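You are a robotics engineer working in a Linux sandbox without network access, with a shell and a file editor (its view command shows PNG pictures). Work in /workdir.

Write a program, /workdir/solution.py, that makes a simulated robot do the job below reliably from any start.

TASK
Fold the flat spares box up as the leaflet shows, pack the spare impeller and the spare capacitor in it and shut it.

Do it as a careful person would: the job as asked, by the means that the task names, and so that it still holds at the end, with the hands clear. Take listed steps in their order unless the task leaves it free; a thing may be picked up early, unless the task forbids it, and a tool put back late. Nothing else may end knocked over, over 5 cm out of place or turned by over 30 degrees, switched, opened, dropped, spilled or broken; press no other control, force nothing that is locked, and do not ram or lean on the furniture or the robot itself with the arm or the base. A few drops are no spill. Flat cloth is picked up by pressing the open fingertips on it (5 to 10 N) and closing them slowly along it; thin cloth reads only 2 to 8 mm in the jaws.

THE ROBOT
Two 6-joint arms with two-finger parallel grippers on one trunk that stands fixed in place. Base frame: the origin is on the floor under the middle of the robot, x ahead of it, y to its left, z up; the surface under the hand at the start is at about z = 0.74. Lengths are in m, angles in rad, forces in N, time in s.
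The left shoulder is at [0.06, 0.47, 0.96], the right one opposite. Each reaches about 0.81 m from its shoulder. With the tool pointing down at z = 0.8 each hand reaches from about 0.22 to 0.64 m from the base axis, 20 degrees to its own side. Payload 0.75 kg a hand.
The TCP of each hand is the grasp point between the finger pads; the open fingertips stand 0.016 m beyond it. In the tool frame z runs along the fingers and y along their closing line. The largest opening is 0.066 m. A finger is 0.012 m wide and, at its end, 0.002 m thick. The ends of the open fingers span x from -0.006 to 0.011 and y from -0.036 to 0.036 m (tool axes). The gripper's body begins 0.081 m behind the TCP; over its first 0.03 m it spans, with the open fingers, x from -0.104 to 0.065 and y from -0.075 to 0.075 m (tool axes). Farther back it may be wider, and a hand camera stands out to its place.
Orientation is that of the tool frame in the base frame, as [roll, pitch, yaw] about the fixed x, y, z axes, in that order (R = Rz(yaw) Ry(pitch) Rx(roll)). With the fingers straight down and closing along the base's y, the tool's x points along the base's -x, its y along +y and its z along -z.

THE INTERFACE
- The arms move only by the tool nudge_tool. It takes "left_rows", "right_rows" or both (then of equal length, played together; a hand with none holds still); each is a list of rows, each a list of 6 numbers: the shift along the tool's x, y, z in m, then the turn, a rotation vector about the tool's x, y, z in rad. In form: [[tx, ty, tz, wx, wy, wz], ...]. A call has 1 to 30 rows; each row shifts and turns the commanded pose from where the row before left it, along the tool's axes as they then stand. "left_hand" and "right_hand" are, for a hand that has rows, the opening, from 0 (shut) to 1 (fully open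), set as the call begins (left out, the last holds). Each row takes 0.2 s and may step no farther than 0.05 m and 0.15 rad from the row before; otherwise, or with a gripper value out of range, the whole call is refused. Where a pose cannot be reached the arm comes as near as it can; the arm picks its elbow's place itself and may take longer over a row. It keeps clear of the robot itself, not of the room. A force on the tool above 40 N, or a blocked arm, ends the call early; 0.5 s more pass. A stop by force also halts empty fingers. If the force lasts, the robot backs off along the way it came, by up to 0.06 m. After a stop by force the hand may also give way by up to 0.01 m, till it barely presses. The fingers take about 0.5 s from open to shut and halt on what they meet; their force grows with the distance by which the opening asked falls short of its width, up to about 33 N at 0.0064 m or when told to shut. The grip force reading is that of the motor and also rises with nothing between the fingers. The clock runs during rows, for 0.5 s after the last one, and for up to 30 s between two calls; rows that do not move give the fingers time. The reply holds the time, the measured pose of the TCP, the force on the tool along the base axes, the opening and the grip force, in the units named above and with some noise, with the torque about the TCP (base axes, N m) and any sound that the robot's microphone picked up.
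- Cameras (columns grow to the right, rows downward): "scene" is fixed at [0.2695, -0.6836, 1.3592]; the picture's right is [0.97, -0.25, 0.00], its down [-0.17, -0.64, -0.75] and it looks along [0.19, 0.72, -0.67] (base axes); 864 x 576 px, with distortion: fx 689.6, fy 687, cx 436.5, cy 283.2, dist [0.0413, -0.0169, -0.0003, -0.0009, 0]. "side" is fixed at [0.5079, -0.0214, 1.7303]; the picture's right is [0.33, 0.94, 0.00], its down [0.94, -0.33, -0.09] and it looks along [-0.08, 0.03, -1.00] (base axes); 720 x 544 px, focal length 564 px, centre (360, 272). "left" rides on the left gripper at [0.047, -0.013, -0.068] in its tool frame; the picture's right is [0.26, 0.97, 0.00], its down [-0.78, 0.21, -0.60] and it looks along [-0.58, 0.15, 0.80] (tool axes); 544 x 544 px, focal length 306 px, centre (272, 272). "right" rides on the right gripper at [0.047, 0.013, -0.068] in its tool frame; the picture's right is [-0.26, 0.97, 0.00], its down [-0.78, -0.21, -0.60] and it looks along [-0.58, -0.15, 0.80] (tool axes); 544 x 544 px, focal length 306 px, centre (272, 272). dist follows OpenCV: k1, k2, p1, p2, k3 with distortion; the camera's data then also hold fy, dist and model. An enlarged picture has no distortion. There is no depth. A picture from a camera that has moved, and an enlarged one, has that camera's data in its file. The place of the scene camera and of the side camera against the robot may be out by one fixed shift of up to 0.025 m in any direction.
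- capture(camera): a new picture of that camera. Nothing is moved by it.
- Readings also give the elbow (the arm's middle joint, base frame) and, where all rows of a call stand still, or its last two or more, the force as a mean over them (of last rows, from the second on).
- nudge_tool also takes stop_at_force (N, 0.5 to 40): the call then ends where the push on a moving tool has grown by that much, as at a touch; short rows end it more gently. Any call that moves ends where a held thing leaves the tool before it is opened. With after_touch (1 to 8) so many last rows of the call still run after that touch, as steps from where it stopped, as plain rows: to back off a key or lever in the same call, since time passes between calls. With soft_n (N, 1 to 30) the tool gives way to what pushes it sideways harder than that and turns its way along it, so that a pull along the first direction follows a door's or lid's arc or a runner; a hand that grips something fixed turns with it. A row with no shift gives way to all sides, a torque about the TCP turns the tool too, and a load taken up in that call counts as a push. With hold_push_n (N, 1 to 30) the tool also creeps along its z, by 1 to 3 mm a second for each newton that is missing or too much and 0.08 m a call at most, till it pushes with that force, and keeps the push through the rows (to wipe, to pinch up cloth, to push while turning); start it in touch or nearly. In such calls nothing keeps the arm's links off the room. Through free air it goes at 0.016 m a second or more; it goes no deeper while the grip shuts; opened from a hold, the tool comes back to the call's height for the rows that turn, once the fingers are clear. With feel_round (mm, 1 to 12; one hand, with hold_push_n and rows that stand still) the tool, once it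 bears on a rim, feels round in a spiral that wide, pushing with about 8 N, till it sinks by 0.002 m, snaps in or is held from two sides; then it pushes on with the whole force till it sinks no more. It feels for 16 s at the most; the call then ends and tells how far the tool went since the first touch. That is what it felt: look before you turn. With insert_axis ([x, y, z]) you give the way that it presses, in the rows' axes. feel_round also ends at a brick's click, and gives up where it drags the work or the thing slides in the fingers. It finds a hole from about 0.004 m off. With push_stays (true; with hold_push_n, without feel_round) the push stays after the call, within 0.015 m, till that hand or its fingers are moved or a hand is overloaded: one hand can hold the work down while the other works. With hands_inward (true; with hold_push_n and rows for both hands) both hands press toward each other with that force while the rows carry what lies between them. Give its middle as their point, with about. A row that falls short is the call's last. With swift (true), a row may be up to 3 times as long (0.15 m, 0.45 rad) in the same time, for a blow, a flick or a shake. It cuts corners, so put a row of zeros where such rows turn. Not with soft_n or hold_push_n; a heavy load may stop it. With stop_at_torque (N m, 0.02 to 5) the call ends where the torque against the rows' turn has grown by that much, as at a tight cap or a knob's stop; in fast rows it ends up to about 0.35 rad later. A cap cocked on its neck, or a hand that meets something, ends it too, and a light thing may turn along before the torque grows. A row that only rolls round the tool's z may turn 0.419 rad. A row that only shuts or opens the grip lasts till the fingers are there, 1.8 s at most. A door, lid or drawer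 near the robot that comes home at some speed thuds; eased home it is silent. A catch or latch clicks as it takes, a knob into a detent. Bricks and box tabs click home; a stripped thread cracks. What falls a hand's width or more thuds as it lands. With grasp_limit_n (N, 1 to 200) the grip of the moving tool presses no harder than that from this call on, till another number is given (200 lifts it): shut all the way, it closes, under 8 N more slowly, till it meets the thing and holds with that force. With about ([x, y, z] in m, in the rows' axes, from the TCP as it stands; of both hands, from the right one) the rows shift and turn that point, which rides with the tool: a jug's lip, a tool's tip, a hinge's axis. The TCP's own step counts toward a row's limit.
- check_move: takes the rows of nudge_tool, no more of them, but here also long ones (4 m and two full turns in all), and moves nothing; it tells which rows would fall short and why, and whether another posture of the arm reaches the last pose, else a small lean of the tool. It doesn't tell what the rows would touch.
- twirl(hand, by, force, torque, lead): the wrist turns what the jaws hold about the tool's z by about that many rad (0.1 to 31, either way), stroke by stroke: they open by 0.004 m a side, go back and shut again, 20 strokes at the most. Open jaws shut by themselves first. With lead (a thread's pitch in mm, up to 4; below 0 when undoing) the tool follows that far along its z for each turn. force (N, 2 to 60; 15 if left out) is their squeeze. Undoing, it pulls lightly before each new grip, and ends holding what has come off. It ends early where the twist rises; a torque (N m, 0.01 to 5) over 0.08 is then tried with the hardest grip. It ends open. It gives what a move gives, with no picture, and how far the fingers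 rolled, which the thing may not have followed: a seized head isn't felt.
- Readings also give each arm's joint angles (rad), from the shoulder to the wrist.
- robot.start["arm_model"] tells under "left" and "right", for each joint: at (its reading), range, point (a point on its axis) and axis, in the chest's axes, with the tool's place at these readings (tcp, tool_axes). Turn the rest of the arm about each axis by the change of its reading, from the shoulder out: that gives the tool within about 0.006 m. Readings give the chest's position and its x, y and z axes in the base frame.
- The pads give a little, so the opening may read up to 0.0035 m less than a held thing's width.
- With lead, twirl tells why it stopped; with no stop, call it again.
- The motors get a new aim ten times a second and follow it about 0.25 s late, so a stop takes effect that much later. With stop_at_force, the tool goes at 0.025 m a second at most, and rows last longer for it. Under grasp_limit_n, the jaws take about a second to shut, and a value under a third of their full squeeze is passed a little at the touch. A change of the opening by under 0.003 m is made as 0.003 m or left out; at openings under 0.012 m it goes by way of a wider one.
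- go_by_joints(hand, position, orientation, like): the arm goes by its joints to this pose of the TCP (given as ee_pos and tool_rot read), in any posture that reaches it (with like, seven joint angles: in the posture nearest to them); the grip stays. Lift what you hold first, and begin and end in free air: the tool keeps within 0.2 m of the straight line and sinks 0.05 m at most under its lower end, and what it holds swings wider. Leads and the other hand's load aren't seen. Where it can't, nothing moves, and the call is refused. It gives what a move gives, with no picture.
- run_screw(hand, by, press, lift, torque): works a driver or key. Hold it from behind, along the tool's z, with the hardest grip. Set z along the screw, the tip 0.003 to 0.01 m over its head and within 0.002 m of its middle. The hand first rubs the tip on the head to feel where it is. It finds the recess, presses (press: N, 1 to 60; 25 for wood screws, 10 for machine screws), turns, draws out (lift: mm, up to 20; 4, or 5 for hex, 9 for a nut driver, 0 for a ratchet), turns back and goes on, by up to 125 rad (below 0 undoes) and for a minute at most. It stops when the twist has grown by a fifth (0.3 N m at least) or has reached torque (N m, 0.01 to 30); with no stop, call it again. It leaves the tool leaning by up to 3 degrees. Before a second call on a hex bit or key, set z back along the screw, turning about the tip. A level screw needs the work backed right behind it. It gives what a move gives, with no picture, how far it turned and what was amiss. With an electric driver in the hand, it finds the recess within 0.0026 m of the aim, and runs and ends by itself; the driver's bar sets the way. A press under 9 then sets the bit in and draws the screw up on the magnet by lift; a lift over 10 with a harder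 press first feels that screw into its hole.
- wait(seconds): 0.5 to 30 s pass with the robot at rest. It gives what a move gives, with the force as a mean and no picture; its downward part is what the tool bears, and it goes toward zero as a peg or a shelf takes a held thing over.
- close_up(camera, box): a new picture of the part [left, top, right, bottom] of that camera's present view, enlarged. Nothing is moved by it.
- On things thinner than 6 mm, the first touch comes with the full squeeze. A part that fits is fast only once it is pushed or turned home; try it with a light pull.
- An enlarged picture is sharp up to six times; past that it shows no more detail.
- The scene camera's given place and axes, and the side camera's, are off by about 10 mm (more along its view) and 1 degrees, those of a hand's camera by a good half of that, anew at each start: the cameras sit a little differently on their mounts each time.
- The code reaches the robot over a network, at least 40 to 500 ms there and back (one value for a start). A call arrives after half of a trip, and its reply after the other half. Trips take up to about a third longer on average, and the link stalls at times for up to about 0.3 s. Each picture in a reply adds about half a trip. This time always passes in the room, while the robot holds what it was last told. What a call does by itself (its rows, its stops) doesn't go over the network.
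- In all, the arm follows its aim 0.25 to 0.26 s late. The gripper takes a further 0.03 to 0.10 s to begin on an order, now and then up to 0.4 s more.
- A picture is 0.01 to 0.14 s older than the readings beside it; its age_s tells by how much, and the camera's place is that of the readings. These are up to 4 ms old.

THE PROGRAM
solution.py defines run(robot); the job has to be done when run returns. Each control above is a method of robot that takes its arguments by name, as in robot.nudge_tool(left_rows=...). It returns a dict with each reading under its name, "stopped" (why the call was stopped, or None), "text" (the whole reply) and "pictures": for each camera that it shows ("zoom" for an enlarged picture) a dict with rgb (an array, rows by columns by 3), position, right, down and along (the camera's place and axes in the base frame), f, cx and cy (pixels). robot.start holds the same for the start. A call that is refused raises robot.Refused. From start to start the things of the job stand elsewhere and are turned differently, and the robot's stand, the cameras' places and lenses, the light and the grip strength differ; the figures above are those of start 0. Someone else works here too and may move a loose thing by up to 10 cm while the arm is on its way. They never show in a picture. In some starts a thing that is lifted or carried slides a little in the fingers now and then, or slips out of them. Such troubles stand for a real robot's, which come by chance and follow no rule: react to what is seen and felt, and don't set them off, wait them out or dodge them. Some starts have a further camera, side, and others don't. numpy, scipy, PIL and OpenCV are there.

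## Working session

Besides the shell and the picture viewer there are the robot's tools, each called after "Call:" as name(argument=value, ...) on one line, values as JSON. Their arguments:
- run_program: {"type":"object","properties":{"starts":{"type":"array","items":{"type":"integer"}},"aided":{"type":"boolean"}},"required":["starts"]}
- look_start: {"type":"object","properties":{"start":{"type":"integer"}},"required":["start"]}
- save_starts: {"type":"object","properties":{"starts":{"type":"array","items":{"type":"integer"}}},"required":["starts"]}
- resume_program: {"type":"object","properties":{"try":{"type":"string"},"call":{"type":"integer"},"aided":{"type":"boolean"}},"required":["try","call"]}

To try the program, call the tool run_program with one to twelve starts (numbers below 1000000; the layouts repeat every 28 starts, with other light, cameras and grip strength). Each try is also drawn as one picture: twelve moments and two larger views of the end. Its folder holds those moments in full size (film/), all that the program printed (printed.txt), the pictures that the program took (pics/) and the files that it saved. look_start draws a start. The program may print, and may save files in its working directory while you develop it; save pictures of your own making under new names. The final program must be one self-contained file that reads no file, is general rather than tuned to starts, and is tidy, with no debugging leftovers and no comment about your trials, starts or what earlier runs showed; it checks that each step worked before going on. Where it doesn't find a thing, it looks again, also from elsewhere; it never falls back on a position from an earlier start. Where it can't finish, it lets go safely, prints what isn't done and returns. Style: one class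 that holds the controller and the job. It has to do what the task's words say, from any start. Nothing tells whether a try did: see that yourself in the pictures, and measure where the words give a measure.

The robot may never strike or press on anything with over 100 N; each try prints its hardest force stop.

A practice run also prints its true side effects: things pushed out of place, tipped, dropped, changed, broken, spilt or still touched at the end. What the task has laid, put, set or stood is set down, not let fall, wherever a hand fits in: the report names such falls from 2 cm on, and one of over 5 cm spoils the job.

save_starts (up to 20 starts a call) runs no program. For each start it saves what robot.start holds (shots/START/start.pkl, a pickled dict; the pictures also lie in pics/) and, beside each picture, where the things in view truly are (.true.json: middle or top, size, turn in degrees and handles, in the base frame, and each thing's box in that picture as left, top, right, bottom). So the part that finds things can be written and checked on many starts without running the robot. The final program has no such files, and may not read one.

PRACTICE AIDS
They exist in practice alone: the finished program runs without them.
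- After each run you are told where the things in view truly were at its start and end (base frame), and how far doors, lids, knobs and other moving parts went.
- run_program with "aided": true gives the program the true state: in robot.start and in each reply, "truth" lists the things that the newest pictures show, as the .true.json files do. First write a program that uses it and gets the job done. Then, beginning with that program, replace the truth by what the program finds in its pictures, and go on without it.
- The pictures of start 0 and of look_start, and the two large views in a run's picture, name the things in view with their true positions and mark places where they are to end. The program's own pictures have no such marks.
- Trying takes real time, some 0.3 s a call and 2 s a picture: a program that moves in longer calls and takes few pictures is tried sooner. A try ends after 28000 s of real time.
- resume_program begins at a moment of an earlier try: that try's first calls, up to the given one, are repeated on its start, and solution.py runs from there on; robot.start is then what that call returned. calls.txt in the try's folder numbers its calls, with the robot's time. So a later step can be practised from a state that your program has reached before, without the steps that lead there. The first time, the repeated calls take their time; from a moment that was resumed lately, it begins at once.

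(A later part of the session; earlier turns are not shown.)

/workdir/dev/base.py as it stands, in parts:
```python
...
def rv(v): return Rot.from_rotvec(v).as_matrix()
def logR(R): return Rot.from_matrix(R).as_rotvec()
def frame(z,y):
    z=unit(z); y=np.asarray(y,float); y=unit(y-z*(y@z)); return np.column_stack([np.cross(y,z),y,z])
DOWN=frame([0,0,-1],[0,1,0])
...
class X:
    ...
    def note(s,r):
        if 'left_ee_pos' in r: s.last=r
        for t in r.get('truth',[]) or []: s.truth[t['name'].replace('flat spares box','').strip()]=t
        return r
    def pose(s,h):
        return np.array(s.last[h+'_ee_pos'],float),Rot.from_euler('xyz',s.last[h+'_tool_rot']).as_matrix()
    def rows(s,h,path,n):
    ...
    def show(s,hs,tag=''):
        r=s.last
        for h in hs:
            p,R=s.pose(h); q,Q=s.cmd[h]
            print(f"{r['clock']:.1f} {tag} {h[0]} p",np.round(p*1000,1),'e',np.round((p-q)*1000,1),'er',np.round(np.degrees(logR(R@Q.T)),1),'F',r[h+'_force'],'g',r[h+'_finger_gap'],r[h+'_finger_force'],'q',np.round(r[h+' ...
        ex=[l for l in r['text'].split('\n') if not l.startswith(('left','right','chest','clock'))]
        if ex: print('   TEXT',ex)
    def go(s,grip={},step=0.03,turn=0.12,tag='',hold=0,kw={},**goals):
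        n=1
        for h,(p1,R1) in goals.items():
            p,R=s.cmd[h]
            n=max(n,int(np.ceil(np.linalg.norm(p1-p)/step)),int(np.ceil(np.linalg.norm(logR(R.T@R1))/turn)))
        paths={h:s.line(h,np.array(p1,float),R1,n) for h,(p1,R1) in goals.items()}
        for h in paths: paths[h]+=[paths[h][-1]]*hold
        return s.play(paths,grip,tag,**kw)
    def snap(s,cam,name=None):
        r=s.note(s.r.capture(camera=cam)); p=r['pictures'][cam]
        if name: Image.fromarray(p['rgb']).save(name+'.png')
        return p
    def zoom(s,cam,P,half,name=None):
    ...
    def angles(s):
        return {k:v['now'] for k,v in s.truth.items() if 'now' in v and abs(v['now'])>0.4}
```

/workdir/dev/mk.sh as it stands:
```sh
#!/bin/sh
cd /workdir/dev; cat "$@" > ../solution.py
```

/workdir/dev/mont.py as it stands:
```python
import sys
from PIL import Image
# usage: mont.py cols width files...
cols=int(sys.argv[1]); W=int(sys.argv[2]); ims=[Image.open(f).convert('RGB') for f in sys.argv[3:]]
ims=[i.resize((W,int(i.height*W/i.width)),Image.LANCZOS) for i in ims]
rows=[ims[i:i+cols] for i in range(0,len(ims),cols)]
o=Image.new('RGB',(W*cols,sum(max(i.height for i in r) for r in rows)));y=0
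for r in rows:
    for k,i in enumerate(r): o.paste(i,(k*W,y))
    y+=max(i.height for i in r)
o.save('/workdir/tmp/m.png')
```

View /workdir/tmp/m.png

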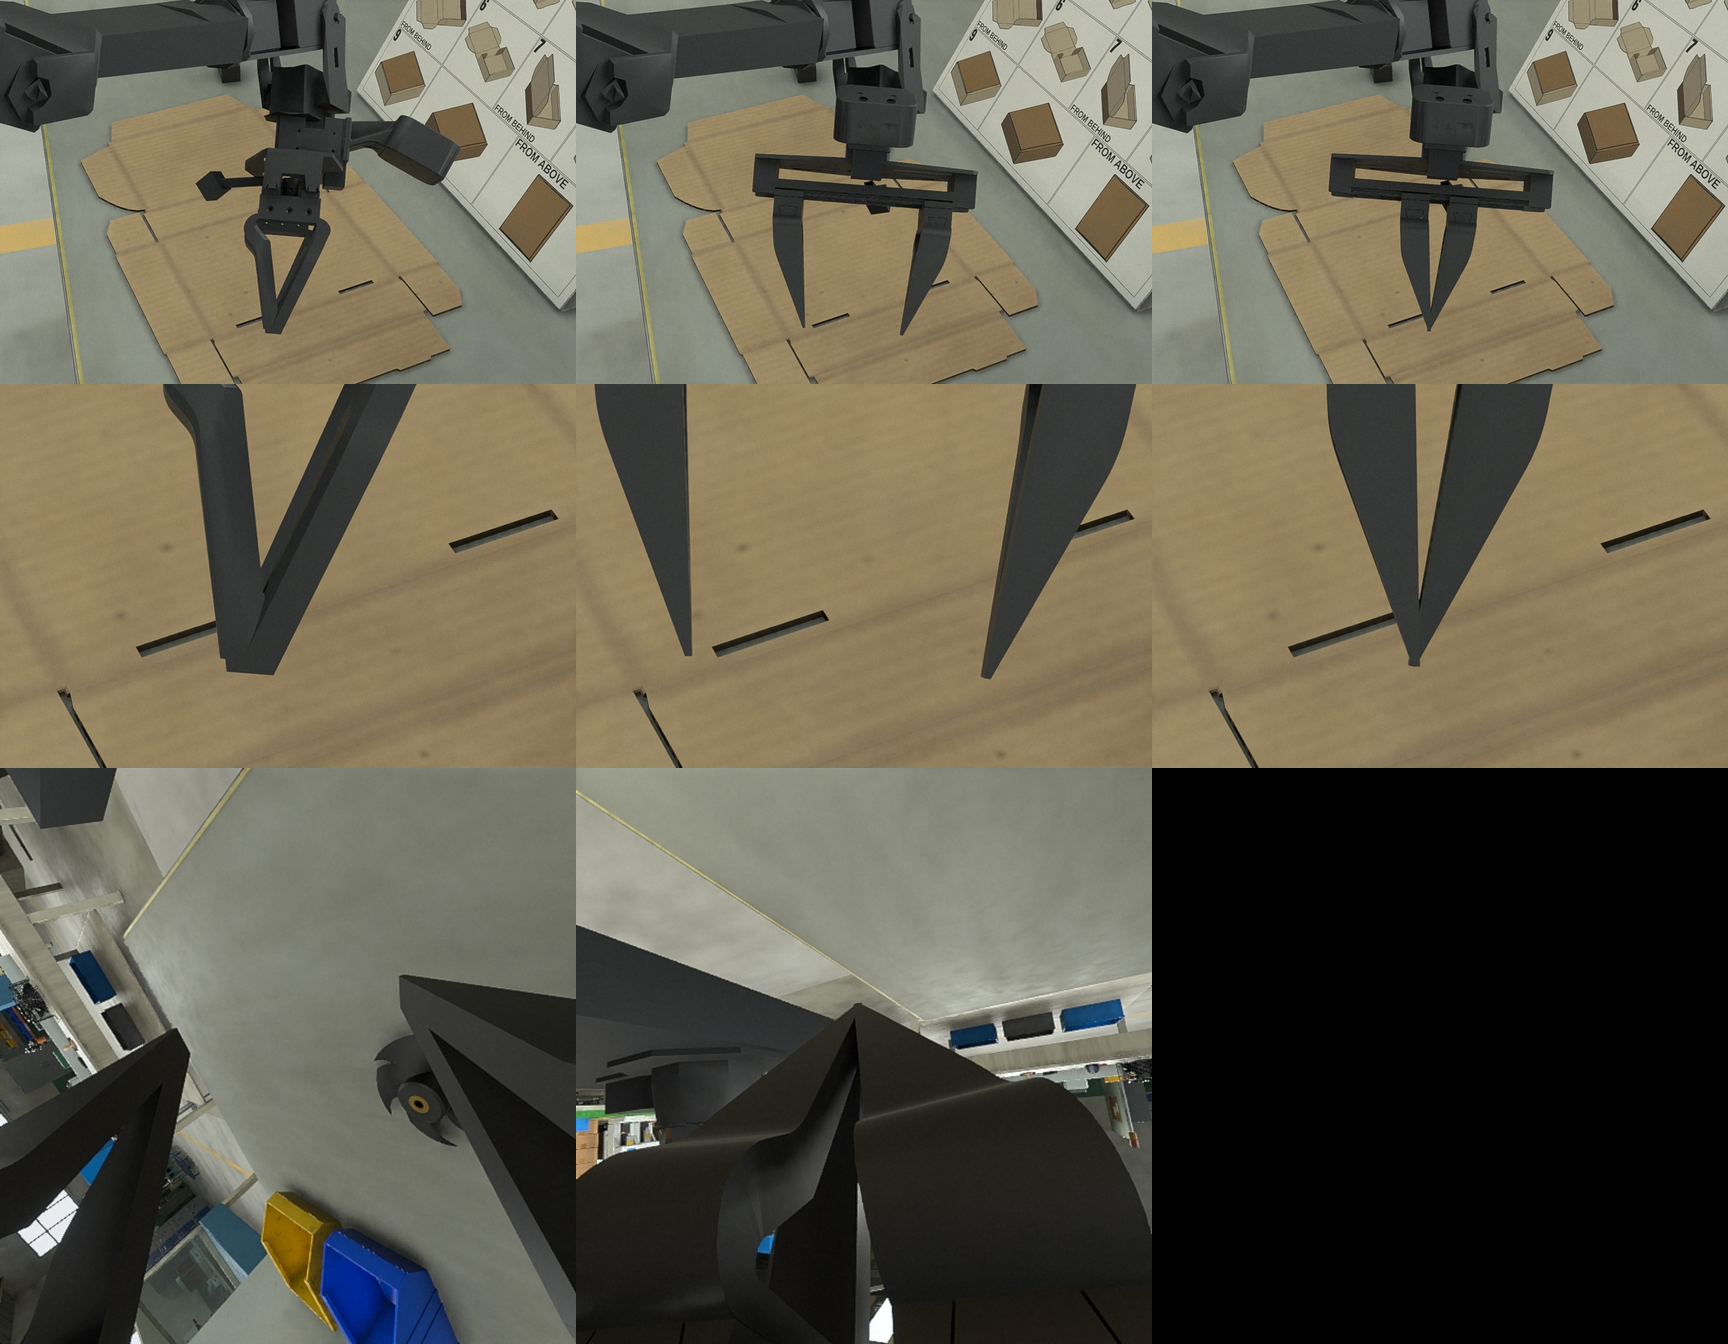

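```bash
cd /workdir/dev; cat >> base.py <<'E'
def boxframe(x):
    t=x.truth['']; a=np.radians(t['yaw']); o=np.array(t['centre'],float); o[2]=0.74
    return o,rv([0,0,a])
def tipoff(gap,side): return np.array([0,side*(gap/2+0.001),0.016])
def tilted(az,tilt,roll=0.0):
    """tool z leans toward azimuth az by tilt from straight down; roll 0: tool y horizontal, tool x toward the back"""
    a=np.radians(az); t=np.radians(tilt)
    z=np.array([np.cos(a)*np.sin(t),np.sin(a)*np.sin(t),-np.cos(t)])
    return frame(z,[-np.sin(a),np.cos(a),0])@rv([0,0,np.radians(roll)])
E
cat > e2.py <<'E'
def run(robot):
    x=X(robot); o,B=boxframe(x)
    W=lambda a,b,c: o+B@np.array([a,b,c])/1000
    RL=tilted(-55,25)
    tl=tipoff(0,0)
    x.go(left=(W(0,20,60)-RL@tl,RL),right=(np.array([0.42,-0.28,0.95]),DOWN),grip={'left':0},tag='over')
    for z in (10,5,0,-5,-10,-15,-20):
        x.go(left=(W(0,20,z)-RL@tl,RL),tag=f'z{z}')
    RR=tilted(100,55,-90); print(RR)
    side=-1 if RR[2,1]>0 else 1
    tr=tipoff(0.066,side)
    x.go(right=(W(-10,-200,40)-RR@tr,RR),tag='over')
    for z in (10,5,0,-5,-10):
        x.go(right=(W(-10,-200,z)-RR@tr,RR),tag=f'z{z}')
    x.zoom('scene',W(-10,-170,10),0.06,'s0'); x.snap('right','h0')
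    for y in (-190,-180,-175,-170,-165,-160):
        x.go(right=(W(-10,y,-8)-RR@tr,RR),tag=f'y{y}'); print(x.angles(),x.truth['']['centre'])
    x.zoom('scene',W(-10,-170,10),0.06,'s1'); x.snap('right','h1')
    for z in (0,5,10,15,20,30):
        x.go(right=(W(-10,-160,z)-RR@tr,RR),tag=f'z{z}'); print(x.angles(),x.truth['']['centre'])
        if z in(10,30): x.zoom('scene',W(-10,-170,10),0.06,f's2_{z}')
E
./mk.sh base.py e2.py
```

```text
(no output)
```

Call:
run_program(starts=[0], aided=true)

```text
start 0: the program ran to its end; ended at 33 s after 32 calls; force stops 0; side effects: sp box is still touched; picture: runs/004_start0/film.png
truly, at the start (base frame, m): flat spares box middle [0.456, -0.031, 0.741], turned 10.0 degrees; spare impeller middle [0.522, -0.322, 0.752], turned 36.0 degrees; flat spares box inside top [0.456, -0.029, 0.743], turned 10.0 degrees; spare capacitor middle [0.493, 0.332, 0.752], turned 87.0 degrees; flat spares box left lid wing middle [0.315, 0.146, 0.741], turned to 0.0 degrees (shut 90.0, open 0.0); flat spares box left back ear middle [0.321, 0.047, 0.741], turned to 0.0 degrees (shut 90.0, open 0.0); flat spares box lid middle [0.424, 0.161, 0.741], turned to 0.0 degrees (shut 90.0, open 0.0); flat spares box back wall middle [0.439, 0.068, 0.741], turned to -0.0 degrees (shut 90.0, open 0.0); flat spares box left front ear middle [0.355, -0.152, 0.741], turned to -0.0 degrees (shut 90.0, open 0.0); flat spares box left side middle [0.338, -0.051, 0.741], turned to 0.0 degrees (shut 90.0, open 0.0); flat spares box lid flap middle [0.409, 0.251, 0.741], turned to 0.0 degrees (shut 90.0, open 0.0); flat spares box front wall middle [0.473, -0.13, 0.741], turned to -0.0 degrees (shut 90.0, open 0.0); flat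 spares box wall top middle [0.477, -0.157, 0.741], turned to -0.0 degrees (shut 90.0, open 0.0); flat spares box inner wall middle [0.482, -0.183, 0.741], turned to 0.0 degrees (shut 90.0, open 0.0); flat spares box right lid wing middle [0.531, 0.183, 0.741], turned to 0.0 degrees (shut 90.0, open 0.0); flat spares box right back ear middle [0.558, 0.087, 0.741], turned to 0.0 degrees (shut 90.0, open 0.0)
truly, at the end (base frame, m): flat spares box middle [0.464, -0.04, 0.741], turned 10.0 degrees; spare impeller middle [0.515, -0.284, 0.752], turned 35.0 degrees; flat spares box inside top [0.464, -0.039, 0.743], turned 10.0 degrees; spare capacitor middle [0.493, 0.332, 0.752], turned 87.0 degrees; flat spares box inner wall middle [0.49, -0.192, 0.742], turned to 0.0 degrees (shut 90.0, open 0.0); flat spares box wall top middle [0.486, -0.166, 0.742], turned to 0.0 degrees (shut 90.0, open 0.0); flat spares box back wall middle [0.447, 0.059, 0.742], turned to 0.1 degrees (shut 90.0, open 0.0); flat spares box front wall middle [0.481, -0.139, 0.742], turned to 0.2 degrees (shut 90.0, open 0.0); flat spares box right side middle [0.583, -0.02, 0.742], turned to 0.1 degrees (shut 90.0, open 0.0); flat spares box left side middle [0.346, -0.06, 0.742], turned to 0.1 degrees (shut 90.0, open 0.0); flat spares box left front ear middle [0.363, -0.161, 0.742], turned to -0.0 degrees (shut 90.0, open 0.0); flat spares box right back ear middle [0.566, 0.078, 0.742], turned to 0.1 degrees (shut 90.0, open 0.0); flat spares box left back ear middle [0.329, 0.038, 0.742], turned to 0.1 degrees (shut 90.0, open 0.0); flat spares box right front ear middle [0.6, -0.121, 0.742], turned to -0.0 degrees (shut 90.0, open 0.0); flat spares box lid middle [0.431, 0.152, 0.742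], turned to -0.1 degrees (shut 90.0, open 0.0); flat spares box right lid wing middle [0.539, 0.174, 0.742], turned to 0.0 degrees (shut 90.0, open 0.0)
truly, parts that move: flat spares box left lid wing turns from 90 (shut) to 0 (open) degrees: 0 at the start, 0 to 0 on the way, 0 at the end; flat spares box left back ear turns from 90 (shut) to 0 (open) degrees: 0 at the start, 0 to 0.1 on the way, 0.1 at the end; flat spares box lid turns from 90 (shut) to 0 (open) degrees: 0 at the start, -0.1 to 0 on the way, -0.1 at the end; flat spares box back wall turns from 90 (shut) to 0 (open) degrees: -0 at the start, -0 to 0.1 on the way, 0.1 at the end; flat spares box left front ear turns from 90 (shut) to 0 (open) degrees: -0 at the start, -0 to -0 on the way, -0 at the end; flat spares box left side turns from 90 (shut) to 0 (open) degrees: 0 at the start, 0 to 0.1 on the way, 0.1 at the end; flat spares box lid flap turns from 90 (shut) to 0 (open) degrees: 0 at the start, 0 to 0 on the way, 0 at the end; flat spares box front wall turns from 90 (shut) to 0 (open) degrees: -0 at the start, -0 to 0.2 on the way, 0.2 at the end
 -1.7, 3.9] g 0.0661 0.1 q [0.19 0.81 1.61 1.15 1.13 2.4 ]
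17.6 z0 r p [ 478.3 -221.3  780.6] e [-1.5  2.1  3.6] er [0.4 0.4 0.3] F [-8.5, -2.5, 3.7] g 0.0661 0.1 q [0.19 0.82 1.61 1.16 1.12 2.39]
18.5 z-5 r p [ 479.7 -221.   780.4] e [-0.1  2.4  8.4] er [0.7 0.1 0.2] F [-9.4, -2.8, 10.4] g 0.0661 0.1 q [0.19 0.82 1.6  1.16 1.12 2.38]
19.4 z-10 r p [ 482.2 -219.9  780.7] e [ 2.4  3.5 13.7] er [ 1.  -0.3  0. ] F [-9.4, -3.5, 16.1] g 0.0661 0.0 q [0.19 0.83 1.6  1.17 1.12 2.38]
21.3 y-190 r p [ 483.3 -214.7  780.4] e [ 5.3 -1.1 11.4] er [ 0.9 -0.8 -0.2] F [-6.2, -4.2, 13.6] g 0.0661 0.0 q [0.2  0.83 1.59 1.18 1.11 2.37]
{} [0.464, -0.04, 0.741]
22.2 y-180 r p [ 481.3 -204.2  780.2] e [ 5.  -0.5 11.2] er [ 0.9 -1.2  0.1] F [-5.3, -4.2, 11.4] g 0.0661 0.1 q [0.22 0.83 1.59 1.19 1.09 2.38]
{} [0.464, -0.04, 0.741]
23.1 y-175 r p [ 480.  -199.2  780.3] e [ 4.6 -0.4 11.3] er [ 0.9 -1.2  0.1] F [-5.3, -4.9, 10.9] g 0.0661 0.0 q [0.24 0.83 1.59 1.2  1.09 2.38]
{} [0.464, -0.04, 0.741]
24.0 y-170 r p [ 479.  -194.2  780.3] e [ 4.4 -0.3 11.3] er [ 1.  -1.2  0.1] F [-4.9, -5.1, 11.7] g 0.0661 0.0 q [0.25 0.83 1.59 1.2  1.08 2.38]
{} [0.464, -0.04, 0.741]
24.9 y-165 r p [ 478.4 -189.6  780.4] e [ 4.7 -0.7 11.4] er [ 0.9 -0.9  0.1] F [-6.9, -4.4, 12.4] g 0.0661 0.0 q [0.26 0.83 1.59 1.21 1.08 2.39]
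{} [0.464, -0.04, 0.741]
25.8 y-160 r p [ 477.1 -184.7  780.4] e [ 4.3 -0.7 11.4] er [ 0.9 -1.1  0.1] F [-4.7, -4.7, 11.9] g 0.0661 0.0 q [0.27 0.83 1.59 1.22 1.07 2.39]
{} [0.464, -0.04, 0.741]
27.7 z0 r p [ 477.2 -184.4  780.4] e [ 4.4 -0.4  3.4] er [ 0.9 -0.8 -0. ] F [3.6, -2.0, 4.8] g 0.0661 0.1 q [0.27 0.83 1.58 1.21 1.07 2.4 ]
{} [0.464, -0.04, 0.741]
28.6 z5 r p [ 476.4 -184.   780.2] e [ 3.6  0.  -1.8] er [ 0.6 -0.4 -0. ] F [6.8, 0.3, 0.8] g 0.0661 0.0 q [0.27 0.83 1.58 1.21 1.07 2.41]
{} [0.464, -0.04, 0.741]
29.5 z10 r p [ 474.1 -183.4  779.8] e [ 1.3  0.6 -7.2] er [0.2 0.3 0. ] F [9.8, 3.2, -2.7] g 0.0661 0.0 q [0.27 0.83 1.59 1.2  1.07 2.42]
{} [0.464, -0.04, 0.741]
30.9 z15 r p [ 472.1 -183.6  780.2] e [ -0.7   0.4 -11.8] er [-0.   1.1  0. ] F [9.5, 3.1, -6.9] g 0.0661 0.1 q [0.28 0.83 1.59 1.2  1.07 2.44]
{} [0.464, -0.04, 0.741]
31.9 z20 r p [ 471.  -183.7  783.5] e [ -1.8   0.3 -13.5] er [-0.1  1.4 -0. ] F [9.3, 2.2, -7.3] g 0.0661 0.0 q [0.28 0.82 1.59 1.19 1.08 2.45]
{} [0.464, -0.04, 0.741]
32.8 z30 r p [ 470.6 -183.6  793.9] e [ -2.2   0.4 -13.1] er [-0.   1.4  0. ] F [8.2, 2.9, -6.8] g 0.0661 0.2 q [0.28 0.79 1.6  1.18 1.08 2.47]
{} [0.464, -0.04, 0.741]
```

```bash
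cd /workdir/runs/004_start0; head -20 printed.txt | cut -c1-170; python3 ../../dev/mont.py 3 500 s0.png s1.png s2_30.png h0.png h1.png film/06*
```

```text
2.5 over l p [446.3  -4.1 819.1] e [-2.3  1.7  4.6] er [0.5 0.1 0.3] F [-7.8, 10.0, 1.7] g 0.0 26.3 q [ 0.88  0.8   1.21  0.04  0.71 -0.11]
2.5 over r p [ 420.6 -278.3  957. ] e [0.6 1.7 7. ] er [ 0.5 -0.4  0.1] F [1.4, 0.9, 4.3] g 0.0661 0.1 q [0.49 0.2  1.66 0.   1.27 0.48]
3.6 z10 l p [448.4  -7.3 772.1] e [-0.2 -1.5  7.6] er [-0.  -0.4  0.2] F [-4.0, 2.7, 2.5] g 0.0 26.0 q [ 0.88  0.89  1.2   0.05  0.61 -0.11]
4.5 z5 l p [448.4  -7.2 766.4] e [-0.2 -1.4  6.9] er [-0.  -0.4  0.2] F [-3.7, 3.1, 3.4] g 0.0 25.9 q [ 0.88  0.9   1.2   0.05  0.6  -0.11]
5.4 z0 l p [448.5  -7.2 763.4] e [-0.1 -1.4  8.9] er [-0.1 -0.4  0.2] F [-8.0, 8.8, 6.7] g 0.0 26.0 q [ 0.88  0.91  1.2   0.05  0.59 -0.12]
6.3 z-5 l p [449.7  -8.7 763.5] e [ 1.1 -2.9 14. ] er [-0.3 -0.6  0.2] F [-8.9, 10.1, 9.9] g 0.0 26.1 q [ 0.88  0.91  1.2   0.05  0.59 -0.12]
7.2 z-10 l p [451.5 -10.8 763.5] e [ 2.9 -5.  19. ] er [-0.9 -1.   0.2] F [-9.7, 11.1, 14.0] g 0.0 25.8 q [ 0.88  0.92  1.19  0.05  0.58 -0.12]
8.1 z-15 l p [452.8 -12.3 763.3] e [ 4.2 -6.5 23.8] er [-1.2 -1.3  0.3] F [-9.8, 11.3, 16.5] g 0.0 25.9 q [ 0.88  0.92  1.19  0.05  0.57 -0.12]
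9.0 z-20 l p [454.4 -14.  763.4] e [ 5.8 -8.2 28.9] er [-1.6 -1.6  0.3] F [-9.3, 12.5, 19.2] g 0.0 25.6 q [ 0.88  0.92  1.18  0.06  0.56 -0.12]
[[ 0.9848  0.0996 -0.1422]
 [ 0.1736 -0.5649  0.8067]
 [-0.     -0.8192 -0.5736]]
14.7 over r p [ 479.7 -221.3  816.1] e [-0.1  2.1 -0.9] er [0.5 0.1 0.7] F [5.2, 1.4, -0.5] g 0.0661 0.0 q [0.19 0.74 1.62 1.12 1.16 2.45]
15.8 z10 r p [ 477.7 -221.5  790.7] e [-2.1  1.9  3.7] er [0.4 0.4 0.4] F [-8.3, -1.8, 3.6] g 0.0661 0.0 q [0.19 0.8  1.62 1.15 1.13 2.4 ]
16.7 z5 r p [ 477.4 -221.8  784.8] e [-2.4  1.6  2.8] er [0.4 0.4 0.4] F [-7.4, -1.7, 3.9] g 0.0661 0.1 q [0.19 0.81 1.61 1.15 1.13 2.4 ]
17.6 z0 r p [ 478.3 -221.3  780.6] e [-1.5  2.1  3.6] er [0.4 0.4 0.3] F [-8.5, -2.5, 3.7] g 0.0661 0.1 q [0.19 0.82 1.61 1.16 1.12 2.39]
18.5 z-5 r p [ 479.7 -221.   780.4] e [-0.1  2.4  8.4] er [0.7 0.1 0.2] F [-9.4, -2.8, 10.4] g 0.0661 0.1 q [0.19 0.82 1.6  1.16 1.12 2.38]
19.4 z-10 r p [ 482.2 -219.9  780.7] e [ 2.4  3.5 13.7] er [ 1.  -0.3  0. ] F [-9.4, -3.5, 16.1] g 0.0661 0.0 q [0.19 0.83 1.6  1.17 1.12 2.38]
21.3 y-190 r p [ 483.3 -214.7  780.4] e [ 5.3 -1.1 11.4] er [ 0.9 -0.8 -0.2] F [-6.2, -4.2, 13.6] g 0.0661 0.0 q [0.2  0.83 1.59 1.18 1.11 2.37]
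{} [0.464, -0.04, 0.741]
```

View /workdir/tmp/m.png

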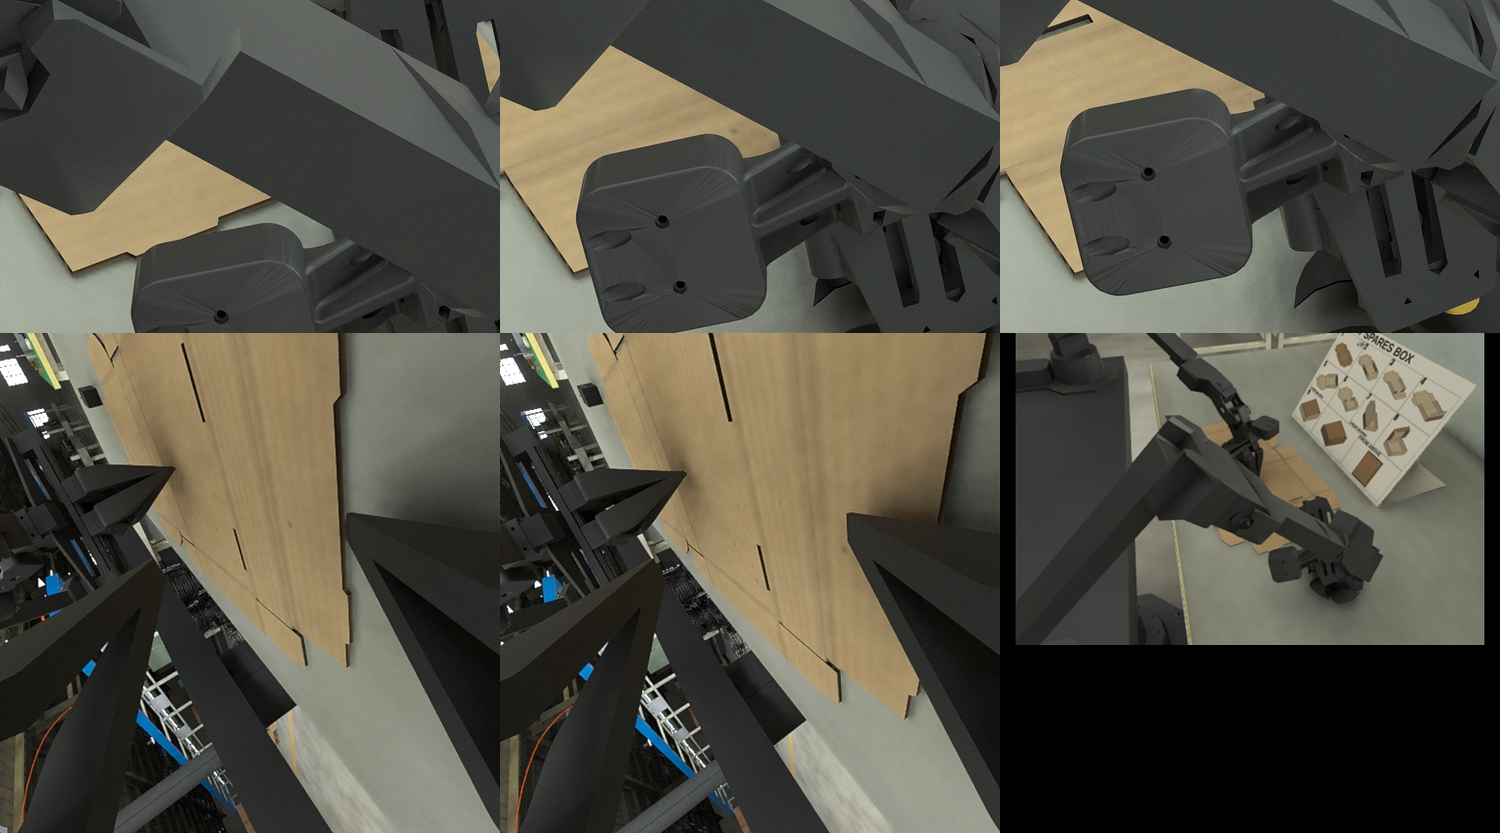

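```bash
cd /workdir/dev; cat > e2.py <<'E'
def run(robot):
    x=X(robot); o,B=boxframe(x)
    W=lambda a,b,c: o+B@np.array([a,b,c])/1000
    RL=tilted(-55,15)
    tl=tipoff(0,0)
    x.go(left=(W(0,20,60)-RL@tl,RL),right=(np.array([0.35,-0.28,0.95]),DOWN),grip={'left':0},tag='over')
    for z in (10,-15):
        x.go(left=(W(0,20,z)-RL@tl,RL),tag=f'z{z}')
    o,B=boxframe(x)
    RR=tilted(76,55,-90)
    side=-1 if RR[2,1]>0 else 1
    tr=tipoff(0.066,side)
    x.go(right=(W(0,-200,40)-RR@tr,RR),tag='over')
    for z in (10,0,-5,-10,-15):
        x.go(right=(W(0,-200,z)-RR@tr,RR),tag=f'z{z}')
    x.snap('right','h0')
    for y in (-190,-180,-175,-170,-165,-160):
        x.go(right=(W(0,y,-12)-RR@tr,RR),tag=f'y{y}'); print(x.angles(),x.truth['']['centre'])
    x.snap('right','h1')
    for z in (0,5,10,15,20,30):
        x.go(right=(W(0,-160,z)-RR@tr,RR),tag=f'z{z}'); print(x.angles(),x.truth['']['centre'])
        if z in(10,30): x.snap('right',f'h2_{z}')
E
./mk.sh base.py e2.py
```

```text
(no output)
```

Call:
run_program(starts=[5], aided=true)

```text
start 5: the program ran to its end; ended at 22 s after 25 calls; force stops 0; side effects: sp box is still touched; picture: runs/005_start5/film.png
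truly, at the start (base frame, m): flat spares box middle [0.387, -0.017, 0.741], turned -14.0 degrees; spare impeller middle [0.534, -0.287, 0.752], turned -124.0 degrees; flat spares box inside top [0.387, -0.015, 0.743], turned -14.0 degrees; spare capacitor middle [0.41, 0.456, 0.752], turned 113.0 degrees; flat spares box inner wall middle [0.349, -0.166, 0.741], turned to 0.0 degrees (shut 90.0, open 0.0); flat spares box wall top middle [0.355, -0.14, 0.741], turned to -0.0 degrees (shut 90.0, open 0.0); flat spares box front wall middle [0.362, -0.114, 0.741], turned to -0.0 degrees (shut 90.0, open 0.0); flat spares box right front ear middle [0.478, -0.146, 0.741], turned to -0.0 degrees (shut 90.0, open 0.0); flat spares box left front ear middle [0.245, -0.087, 0.741], turned to -0.0 degrees (shut 90.0, open 0.0); flat spares box right side middle [0.503, -0.047, 0.741], turned to 0.0 degrees (shut 90.0, open 0.0); flat spares box left lid wing middle [0.329, 0.202, 0.741], turned to 0.0 degrees (shut 90.0, open 0.0); flat spares box left back ear middle [0.295, 0.109, 0.741], turned to 0.0 degrees (shut 90.0, open 0.0); flat spares box lid middle [0.435, 0.172, 0.741], turned to 0.0 degrees (shut 90.0, open 0.0); flat spares box left side middle [0.27, 0.012, 0.741], turned to 0.0 degrees (shut 90.0, open 0.0); flat spares box back wall middle [0.411, 0.08, 0.741], turned to -0.0 degrees (shut 90.0, open 0.0); flat spares box lid flap middle [0.457, 0.26, 0.741], turned to 0.0 degrees (shut 90.0, open 0.0)
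truly, at the end (base frame, m): flat spares box middle [0.39, -0.022, 0.741], turned -14.0 degrees; spare impeller middle [0.534, -0.287, 0.752], turned -124.0 degrees; flat spares box inside top [0.39, -0.02, 0.743], turned -14.0 degrees; spare capacitor middle [0.41, 0.456, 0.752], turned 113.0 degrees; flat spares box back wall middle [0.415, 0.076, 0.741], turned to 0.1 degrees (shut 90.0, open 0.0); flat spares box left side middle [0.274, 0.008, 0.742], turned to 0.1 degrees (shut 90.0, open 0.0); flat spares box front wall middle [0.365, -0.119, 0.742], turned to 0.0 degrees (shut 90.0, open 0.0); flat spares box right side middle [0.507, -0.051, 0.742], turned to 0.1 degrees (shut 90.0, open 0.0); flat spares box left back ear middle [0.298, 0.104, 0.742], turned to 0.2 degrees (shut 90.0, open 0.0); flat spares box right back ear middle [0.531, 0.045, 0.742], turned to 0.1 degrees (shut 90.0, open 0.0); flat spares box wall top middle [0.359, -0.145, 0.742], turned to 0.0 degrees (shut 90.0, open 0.0); flat spares box inner wall middle [0.352, -0.171, 0.742], turned to 0.0 degrees (shut 90.0, open 0.0); flat spares box left front ear middle [0.249, -0.091, 0.742], turned to -0.0 degrees (shut 90.0, open 0.0); flat spares box right front ear middle [0.481, -0.15, 0.742], turned to -0.0 degrees (shut 90.0, open 0.0); flat spares box lid middle [0.438, 0.168, 0.742], turned to -0.1 degrees (shut 90.0, open 0.0); flat spares box left lid wing middle [0.332, 0.198, 0.742], turned to 0.0 degrees (shut 90.0, open 0.0)
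truly, parts that move: flat spares box inner wall turns from 90 (shut) to 0 (open) degrees: 0 at the start, 0 to 0 on the way, 0 at the end; flat spares box wall top turns from 90 (shut) to 0 (open) degrees: -0 at the start, -0 to -0 on the way, 0 at the end; flat spares box front wall turns from 90 (shut) to 0 (open) degrees: -0 at the start, -0 to -0 on the way, 0 at the end; flat spares box right front ear turns from 90 (shut) to 0 (open) degrees: -0 at the start, -0 to -0 on the way, -0 at the end; flat spares box left front ear turns from 90 (shut) to 0 (open) degrees: -0 at the start, -0 to -0 on the way, -0 at the end; flat spares box right side turns from 90 (shut) to 0 (open) degrees: 0 at the start, 0 to 0.1 on the way, 0.1 at the end; flat spares box left lid wing turns from 90 (shut) to 0 (open) degrees: 0 at the start, 0 to 0 on the way, 0 at the end; flat spares box left back ear turns from 90 (shut) to 0 (open) degrees: 0 at the start, 0 to 0.2 on the way, 0.2 at the end
 0.066 0.0 q [ 0.72 -0.02  2.48 -1.6   0.04  0.8 ]
11.3 z-10 r p [ 342.2 -230.6  872.6] e [  0.  -22.7 105.6] er [  4.6  34.8 -65.3] F [0.7, -0.8, 0.6] g 0.066 0.1 q [ 0.73 -0.01  2.48 -1.85  0.05  1.06]
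12.1 z-15 r p [ 340.2 -228.9  868. ] e [ -2. -21. 106.] er [  4.4  35.  -65.4] F [1.2, -0.5, 1.8] g 0.066 0.1 q [ 0.74  0.    2.48 -2.06  0.07  1.28]
13.1 y-190 r p [ 346.  -231.2  862.4] e [  1.4 -33.   97.4] er [  3.5  34.7 -65.3] F [-6.4, -3.3, 1.1] g 0.066 0.1 q [ 0.72  0.03  2.47 -2.22  0.06  1.41]
{} [0.39, -0.021, 0.741]
13.9 y-180 r p [ 354.7 -228.5  859.6] e [  7.7 -40.1  94.6] er [  3.4  34.7 -65.4] F [-6.4, -3.2, 1.3] g 0.066 0.0 q [ 0.71  0.06  2.44 -2.31  0.05  1.49]
{} [0.39, -0.021, 0.741]
14.6 y-175 r p [ 359.8 -227.2  858.4] e [ 11.6 -43.6  93.4] er [  3.5  34.7 -65.4] F [-6.8, -4.0, 2.1] g 0.066 0.1 q [ 0.7   0.08  2.43 -2.41  0.05  1.59]
{} [0.39, -0.021, 0.741]
15.4 y-170 r p [ 364.1 -226.3  856.6] e [ 14.7 -47.6  91.6] er [  3.4  34.6 -65.4] F [-6.6, -3.9, 1.4] g 0.066 0.0 q [ 0.69  0.09  2.41 -2.48  0.05  1.65]
{} [0.39, -0.021, 0.741]
16.1 y-165 r p [ 368.8 -224.3  854.8] e [ 18.2 -50.4  89.8] er [  3.4  34.6 -65.5] F [-6.5, -3.5, 2.1] g 0.066 0.0 q [ 0.68  0.11  2.4  -2.57  0.05  1.74]
{} [0.39, -0.021, 0.741]
16.9 y-160 r p [ 372.7 -224.4  852.8] e [ 20.9 -55.4  87.8] er [  3.4  34.6 -65.5] F [-6.0, -3.2, 1.4] g 0.066 0.0 q [ 0.68  0.12  2.39 -2.7   0.05  1.86]
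{} [0.39, -0.021, 0.741]
17.9 z0 r p [ 376.  -229.2  851.7] e [ 24.2 -60.2  74.7] er [  2.1  35.3 -65.7] F [-3.5, 2.3, -4.2] g 0.066 0.0 q [ 0.65  0.12  2.37 -2.76  0.01  1.9 ]
{} [0.39, -0.021, 0.741]
18.6 z5 r p [ 378.  -231.   854.2] e [ 26.2 -62.   72.2] er [  1.9  35.4 -65.7] F [-2.8, 2.8, -5.6] g 0.066 0.0 q [ 0.64  0.12  2.37 -2.76 -0.01  1.88]
{} [0.39, -0.022, 0.741]
19.4 z10 r p [ 380.5 -232.9  857.9] e [ 28.7 -63.9  70.9] er [  1.9  35.3 -65.7] F [-2.2, 2.7, -5.2] g 0.066 0.0 q [ 0.63  0.11  2.36 -2.75 -0.03  1.87]
{} [0.39, -0.022, 0.741]
20.4 z15 r p [ 382.9 -235.5  861.8] e [ 31.1 -66.5  69.8] er [  1.8  35.4 -65.6] F [-2.5, 2.3, -4.3] g 0.066 0.1 q [ 0.62  0.1   2.36 -2.72 -0.04  1.82]
{} [0.39, -0.022, 0.741]
21.2 z20 r p [ 384.2 -237.2  866.2] e [ 32.4 -68.2  69.2] er [  1.9  35.4 -65.5] F [-2.4, 2.4, -4.9] g 0.066 0.0 q [ 0.61  0.08  2.35 -2.71 -0.06  1.81]
{} [0.39, -0.022, 0.741]
21.9 z30 r p [ 388.9 -239.8  873.6] e [ 37.1 -70.8  66.6] er [  1.9  35.6 -65.5] F [-1.5, 2.2, -6.1] g 0.066 0.1 q [ 0.59  0.07  2.34 -2.74 -0.1   1.83]
{} [0.39, -0.022, 0.741]
```

```bash
cd /workdir/runs/005_start5; head -14 printed.txt | cut -c1-420
```

```text
2.6 over l p [388.3   9.2 818. ] e [-1.2  3.4  2.5] er [0.5 0.1 0.5] F [-5.8, 9.2, 0.9] g 0.0 26.1 q [ 0.95  0.74  1.28 -0.    0.87  0.  ]
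2.6 over r p [ 350.3 -278.   945.5] e [ 0.3  2.  -4.5] er [-0.3  0.5 -0.1] F [7.8, 6.2, 0.9] g 0.066 0.0 q [0.58 0.04 1.91 0.   1.2  0.58]
3.5 z10 l p [390.5   3.9 773.4] e [ 1.  -1.9  7.9] er [-0.4 -0.4  0.2] F [1.9, -1.3, 3.3] g 0.0 25.8 q [ 0.96  0.83  1.28 -0.    0.76 -0.  ]
4.3 z-15 l p [392.5   0.9 761.7] e [ 3.  -4.9 21.2] er [-1.2 -0.9  0. ] F [-8.3, 12.4, 18.3] g 0.0 25.8 q [ 0.96  0.85  1.28  0.    0.72 -0.01]
7.9 over r p [ 348.6 -236.2  883.9] e [  6.4 -28.3  66.9] er [  4.9  34.1 -65.2] F [-1.2, 2.2, 1.0] g 0.066 0.1 q [ 0.7  -0.05  2.47 -1.17  0.04  0.35]
8.6 z10 r p [ 347.9 -235.8  881.8] e [  5.7 -27.9  94.8] er [  4.8  34.4 -65.4] F [0.6, -0.5, 0.0] g 0.066 0.1 q [ 0.7  -0.04  2.47 -1.23  0.04  0.41]
9.5 z0 r p [ 347.9 -235.1  880.3] e [  5.7 -27.2 103.3] er [  4.8  34.4 -65.4] F [0.5, 0.5, 0.5] g 0.066 0.0 q [ 0.71 -0.04  2.47 -1.38  0.04  0.56]
10.4 z-5 r p [ 344.9 -232.8  876.5] e [  2.7 -24.9 104.5] er [  4.7  34.9 -65.4] F [1.1, -0.8, 0.7] g 0.066 0.0 q [ 0.72 -0.02  2.48 -1.6   0.04  0.8 ]
11.3 z-10 r p [ 342.2 -230.6  872.6] e [  0.  -22.7 105.6] er [  4.6  34.8 -65.3] F [0.7, -0.8, 0.6] g 0.066 0.1 q [ 0.73 -0.01  2.48 -1.85  0.05  1.06]
12.1 z-15 r p [ 340.2 -228.9  868. ] e [ -2. -21. 106.] er [  4.4  35.  -65.4] F [1.2, -0.5, 1.8] g 0.066 0.1 q [ 0.74  0.    2.48 -2.06  0.07  1.28]
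13.1 y-190 r p [ 346.  -231.2  862.4] e [  1.4 -33.   97.4] er [  3.5  34.7 -65.3] F [-6.4, -3.3, 1.1] g 0.066 0.1 q [ 0.72  0.03  2.47 -2.22  0.06  1.41]
{} [0.39, -0.021, 0.741]
13.9 y-180 r p [ 354.7 -228.5  859.6] e [  7.7 -40.1  94.6] er [  3.4  34.7 -65.4] F [-6.4, -3.2, 1.3] g 0.066 0.0 q [ 0.71  0.06  2.44 -2.31  0.05  1.49]
{} [0.39, -0.021, 0.741]
```

```bash
cd /workdir/dev; cat > kin.py <<'E'
L1,A1,L2,L3=np.hypot(0.3,0.06),np.arctan2(0.06,0.3),0.3,0.2
QLO=np.array([-3.054,-1.815,0.035,-3.054,-1.833,-3.054]); QHI=np.array([3.054,1.222,3.107,3.054,2.199,3.054])
MIR=np.diag([1.,-1,1])
def Rz(a): c,s=np.cos(a),np.sin(a); return np.array([[c,-s,0],[s,c,0],[0,0,1]])
def Ry(a): c,s=np.cos(a),np.sin(a); return np.array([[c,0,s],[0,1,0],[-s,0,c]])
def Rx(a): c,s=np.cos(a),np.sin(a); return np.array([[1,0,0],[0,c,-s],[0,s,c]])
SH=np.array([0.06,-0.47,0.96])
def fk(h,q,full=False):
    e=SH+Rz(q[0])@Ry(q[1]+A1)@[0,0,L1]; F=Rz(q[0])@Ry(q[1]+q[2]); w=e+F@[0,0,L2]
    R=F@Rz(q[3])@Ry(q[4])@Rz(q[5]); p=w+R@[0,0,L3]
    if h=='left': p,R,e,w=MIR@p,MIR@R@MIR,MIR@e,MIR@w
    return (p,R,e,w) if full else (p,R)
def ik(h,p,R,flip=False):
    if h=='left': p,R=MIR@p,MIR@R@MIR
    w=p-R[:,2]*L3-SH; d=np.linalg.norm(w)
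    if d>L1+L2-1e-4: return None
    q1=np.arctan2(w[1],w[0]); a=np.arctan2(np.hypot(w[0],w[1]),w[2])
    up=a-np.arccos((L1*L1+d*d-L2*L2)/(2*L1*d)); fo=a+np.arccos((L2*L2+d*d-L1*L1)/(2*L2*d))
    M=(Rz(q1)@Ry(fo)).T@R; s=-1 if flip else 1
    q5=s*np.arccos(np.clip(M[2,2],-1,1)); q4=np.arctan2(s*M[1,2],s*M[0,2]); q6=np.arctan2(s*M[2,1],-s*M[2,0])
    return np.array([q1,up-A1,fo-up+A1,q4,q5,q6])
def joints(x,h): return np.array(x.last[h+'_joint angles'])[[0,1,3,4,5,6]]
def jgo(x,h,p,R,flip=False,tag='j'):
    q=ik(h,p,R,flip)
    r=x.note(x.r.go_by_joints(hand=h,position=list(map(float,p)),orientation=list(map(float,Rot.from_matrix(R).as_euler('xyz'))),like=list(map(float,np.insert(q,2,0)))))
    x.cmd[h]=(p,R); x.show([h],tag)
E
python3 - <<'E'
import re
s=open('/workdir/dev/base.py').read()
s=s.replace("""not l.startswith(('left','right','chest','clock'))]""","""not l.startswith(('left_','right_','left joints','right joints','chest','clock'))]""")
open('/workdir/dev/base.py','w').write(s)
exec(s); exec(open('/workdir/dev/kin.py').read())
for i in range(0,20,4):
    st=pickle.load(open(f'/workdir/shots/{i}/start.pkl','rb'))
    for h in H:
        q=np.array(st[h+'_joint angles'])[[0,1,3,4,5,6]]
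        p,R=fk(h,q); R0=Rot.from_euler('xyz',st[h+'_tool_rot']).as_matrix()
        print(np.round((p-st[h+'_ee_pos'])*1000,1),np.round(np.degrees(logR(R@R0.T)),2),np.round(ik(h,p,R)-q,4))
print(fk('right',[0.19,0.82,1.6,1.16,1.12,2.38])[0], fk('left',[0.88,0.92,1.18,0.06,0.56,-0.12])[0])
for az in (60,76,90,105):
  for t in (30,45,55):
    R=tilted(az,t,-90); print(az,t,np.round(ik('right',np.array([0.342,-0.21,0.77]),R),2))
E
```

```text
[ 0.3 -0.2  0.1] [ 0.    0.01 -0.02] [ 0.  0. -0. -0.  0. -0.]
[0.6 0.3 0.5] [ 0.05 -0.07 -0.03] [-0. -0. -0. -0.  0. -0.]
[ 0.4 -0.6 -0.2] [ 0.   -0.02 -0.02] [-0.  0. -0. -0.  0. -0.]
[ 0.5 -0.1 -0.1] [0.03 0.   0.06] [ 0. -0.  0.  0.  0.  0.]
[-0.2 -0.5 -0.9] [-0.06  0.1  -0.08] [ 0.  0. -0. -0. -0. -0.]
[0.3 0.9 0.2] [ 0.09 -0.09  0.14] [ 0.  0. -0.  0.  0.  0.]
[ 0.1  0.2 -0.6] [-0.07  0.07  0.  ] [ 0. -0. -0. -0.  0.  0.]
[0.2 0.4 0. ] [ 0.05 -0.03  0.08] [ 0. -0.  0.  0. -0.  0.]
[ 0.3  0.2 -0.4] [ 0.    0.05 -0.05] [ 0. -0. -0.  0.  0.  0.]
[ 0.4  0.3 -0.4] [ 0.05  0.04 -0.04] [ 0.  0.  0.  0. -0. -0.]
[ 0.4826 -0.2207  0.7827] [ 0.4544 -0.0171  0.7655]
60 30 [0.64 0.38 2.34 1.88 0.21 2.47]
60 45 [0.58 0.45 2.46 2.53 0.59 1.75]
60 55 [0.53 0.55 2.51 2.6  0.89 1.62]
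76 30 [0.56 0.4  2.28 1.41 0.36 2.63]
76 45 [0.46 0.48 2.38 1.99 0.63 1.95]
76 55 [0.39 0.57 2.4  2.1  0.87 1.75]
90 30 [0.52 0.44 2.21 1.15 0.5  2.63]
90 45 [0.4  0.51 2.27 1.58 0.71 2.1 ]
90 55 [0.33 0.6  2.28 1.7  0.9  1.9 ]
105 30 [0.49 0.48 2.11 0.94 0.65 2.58]
105 45 [0.37 0.56 2.13 1.24 0.84 2.19]
105 55 [0.3  0.65 2.11 1.35 0.99 2.03]
```

```bash
cd /workdir/dev; sed -i "s/    x.go(right=(W(0,-200,40)-RR@tr,RR),tag='over')/    jgo(x,'right',W(0,-200,70)-RR@tr,RR)/; s/tilted(76,55,-90)/tilted(76,52,-90)/" e2.py; ./mk.sh base.py kin.py e2.py
```

```text
(no output)
```

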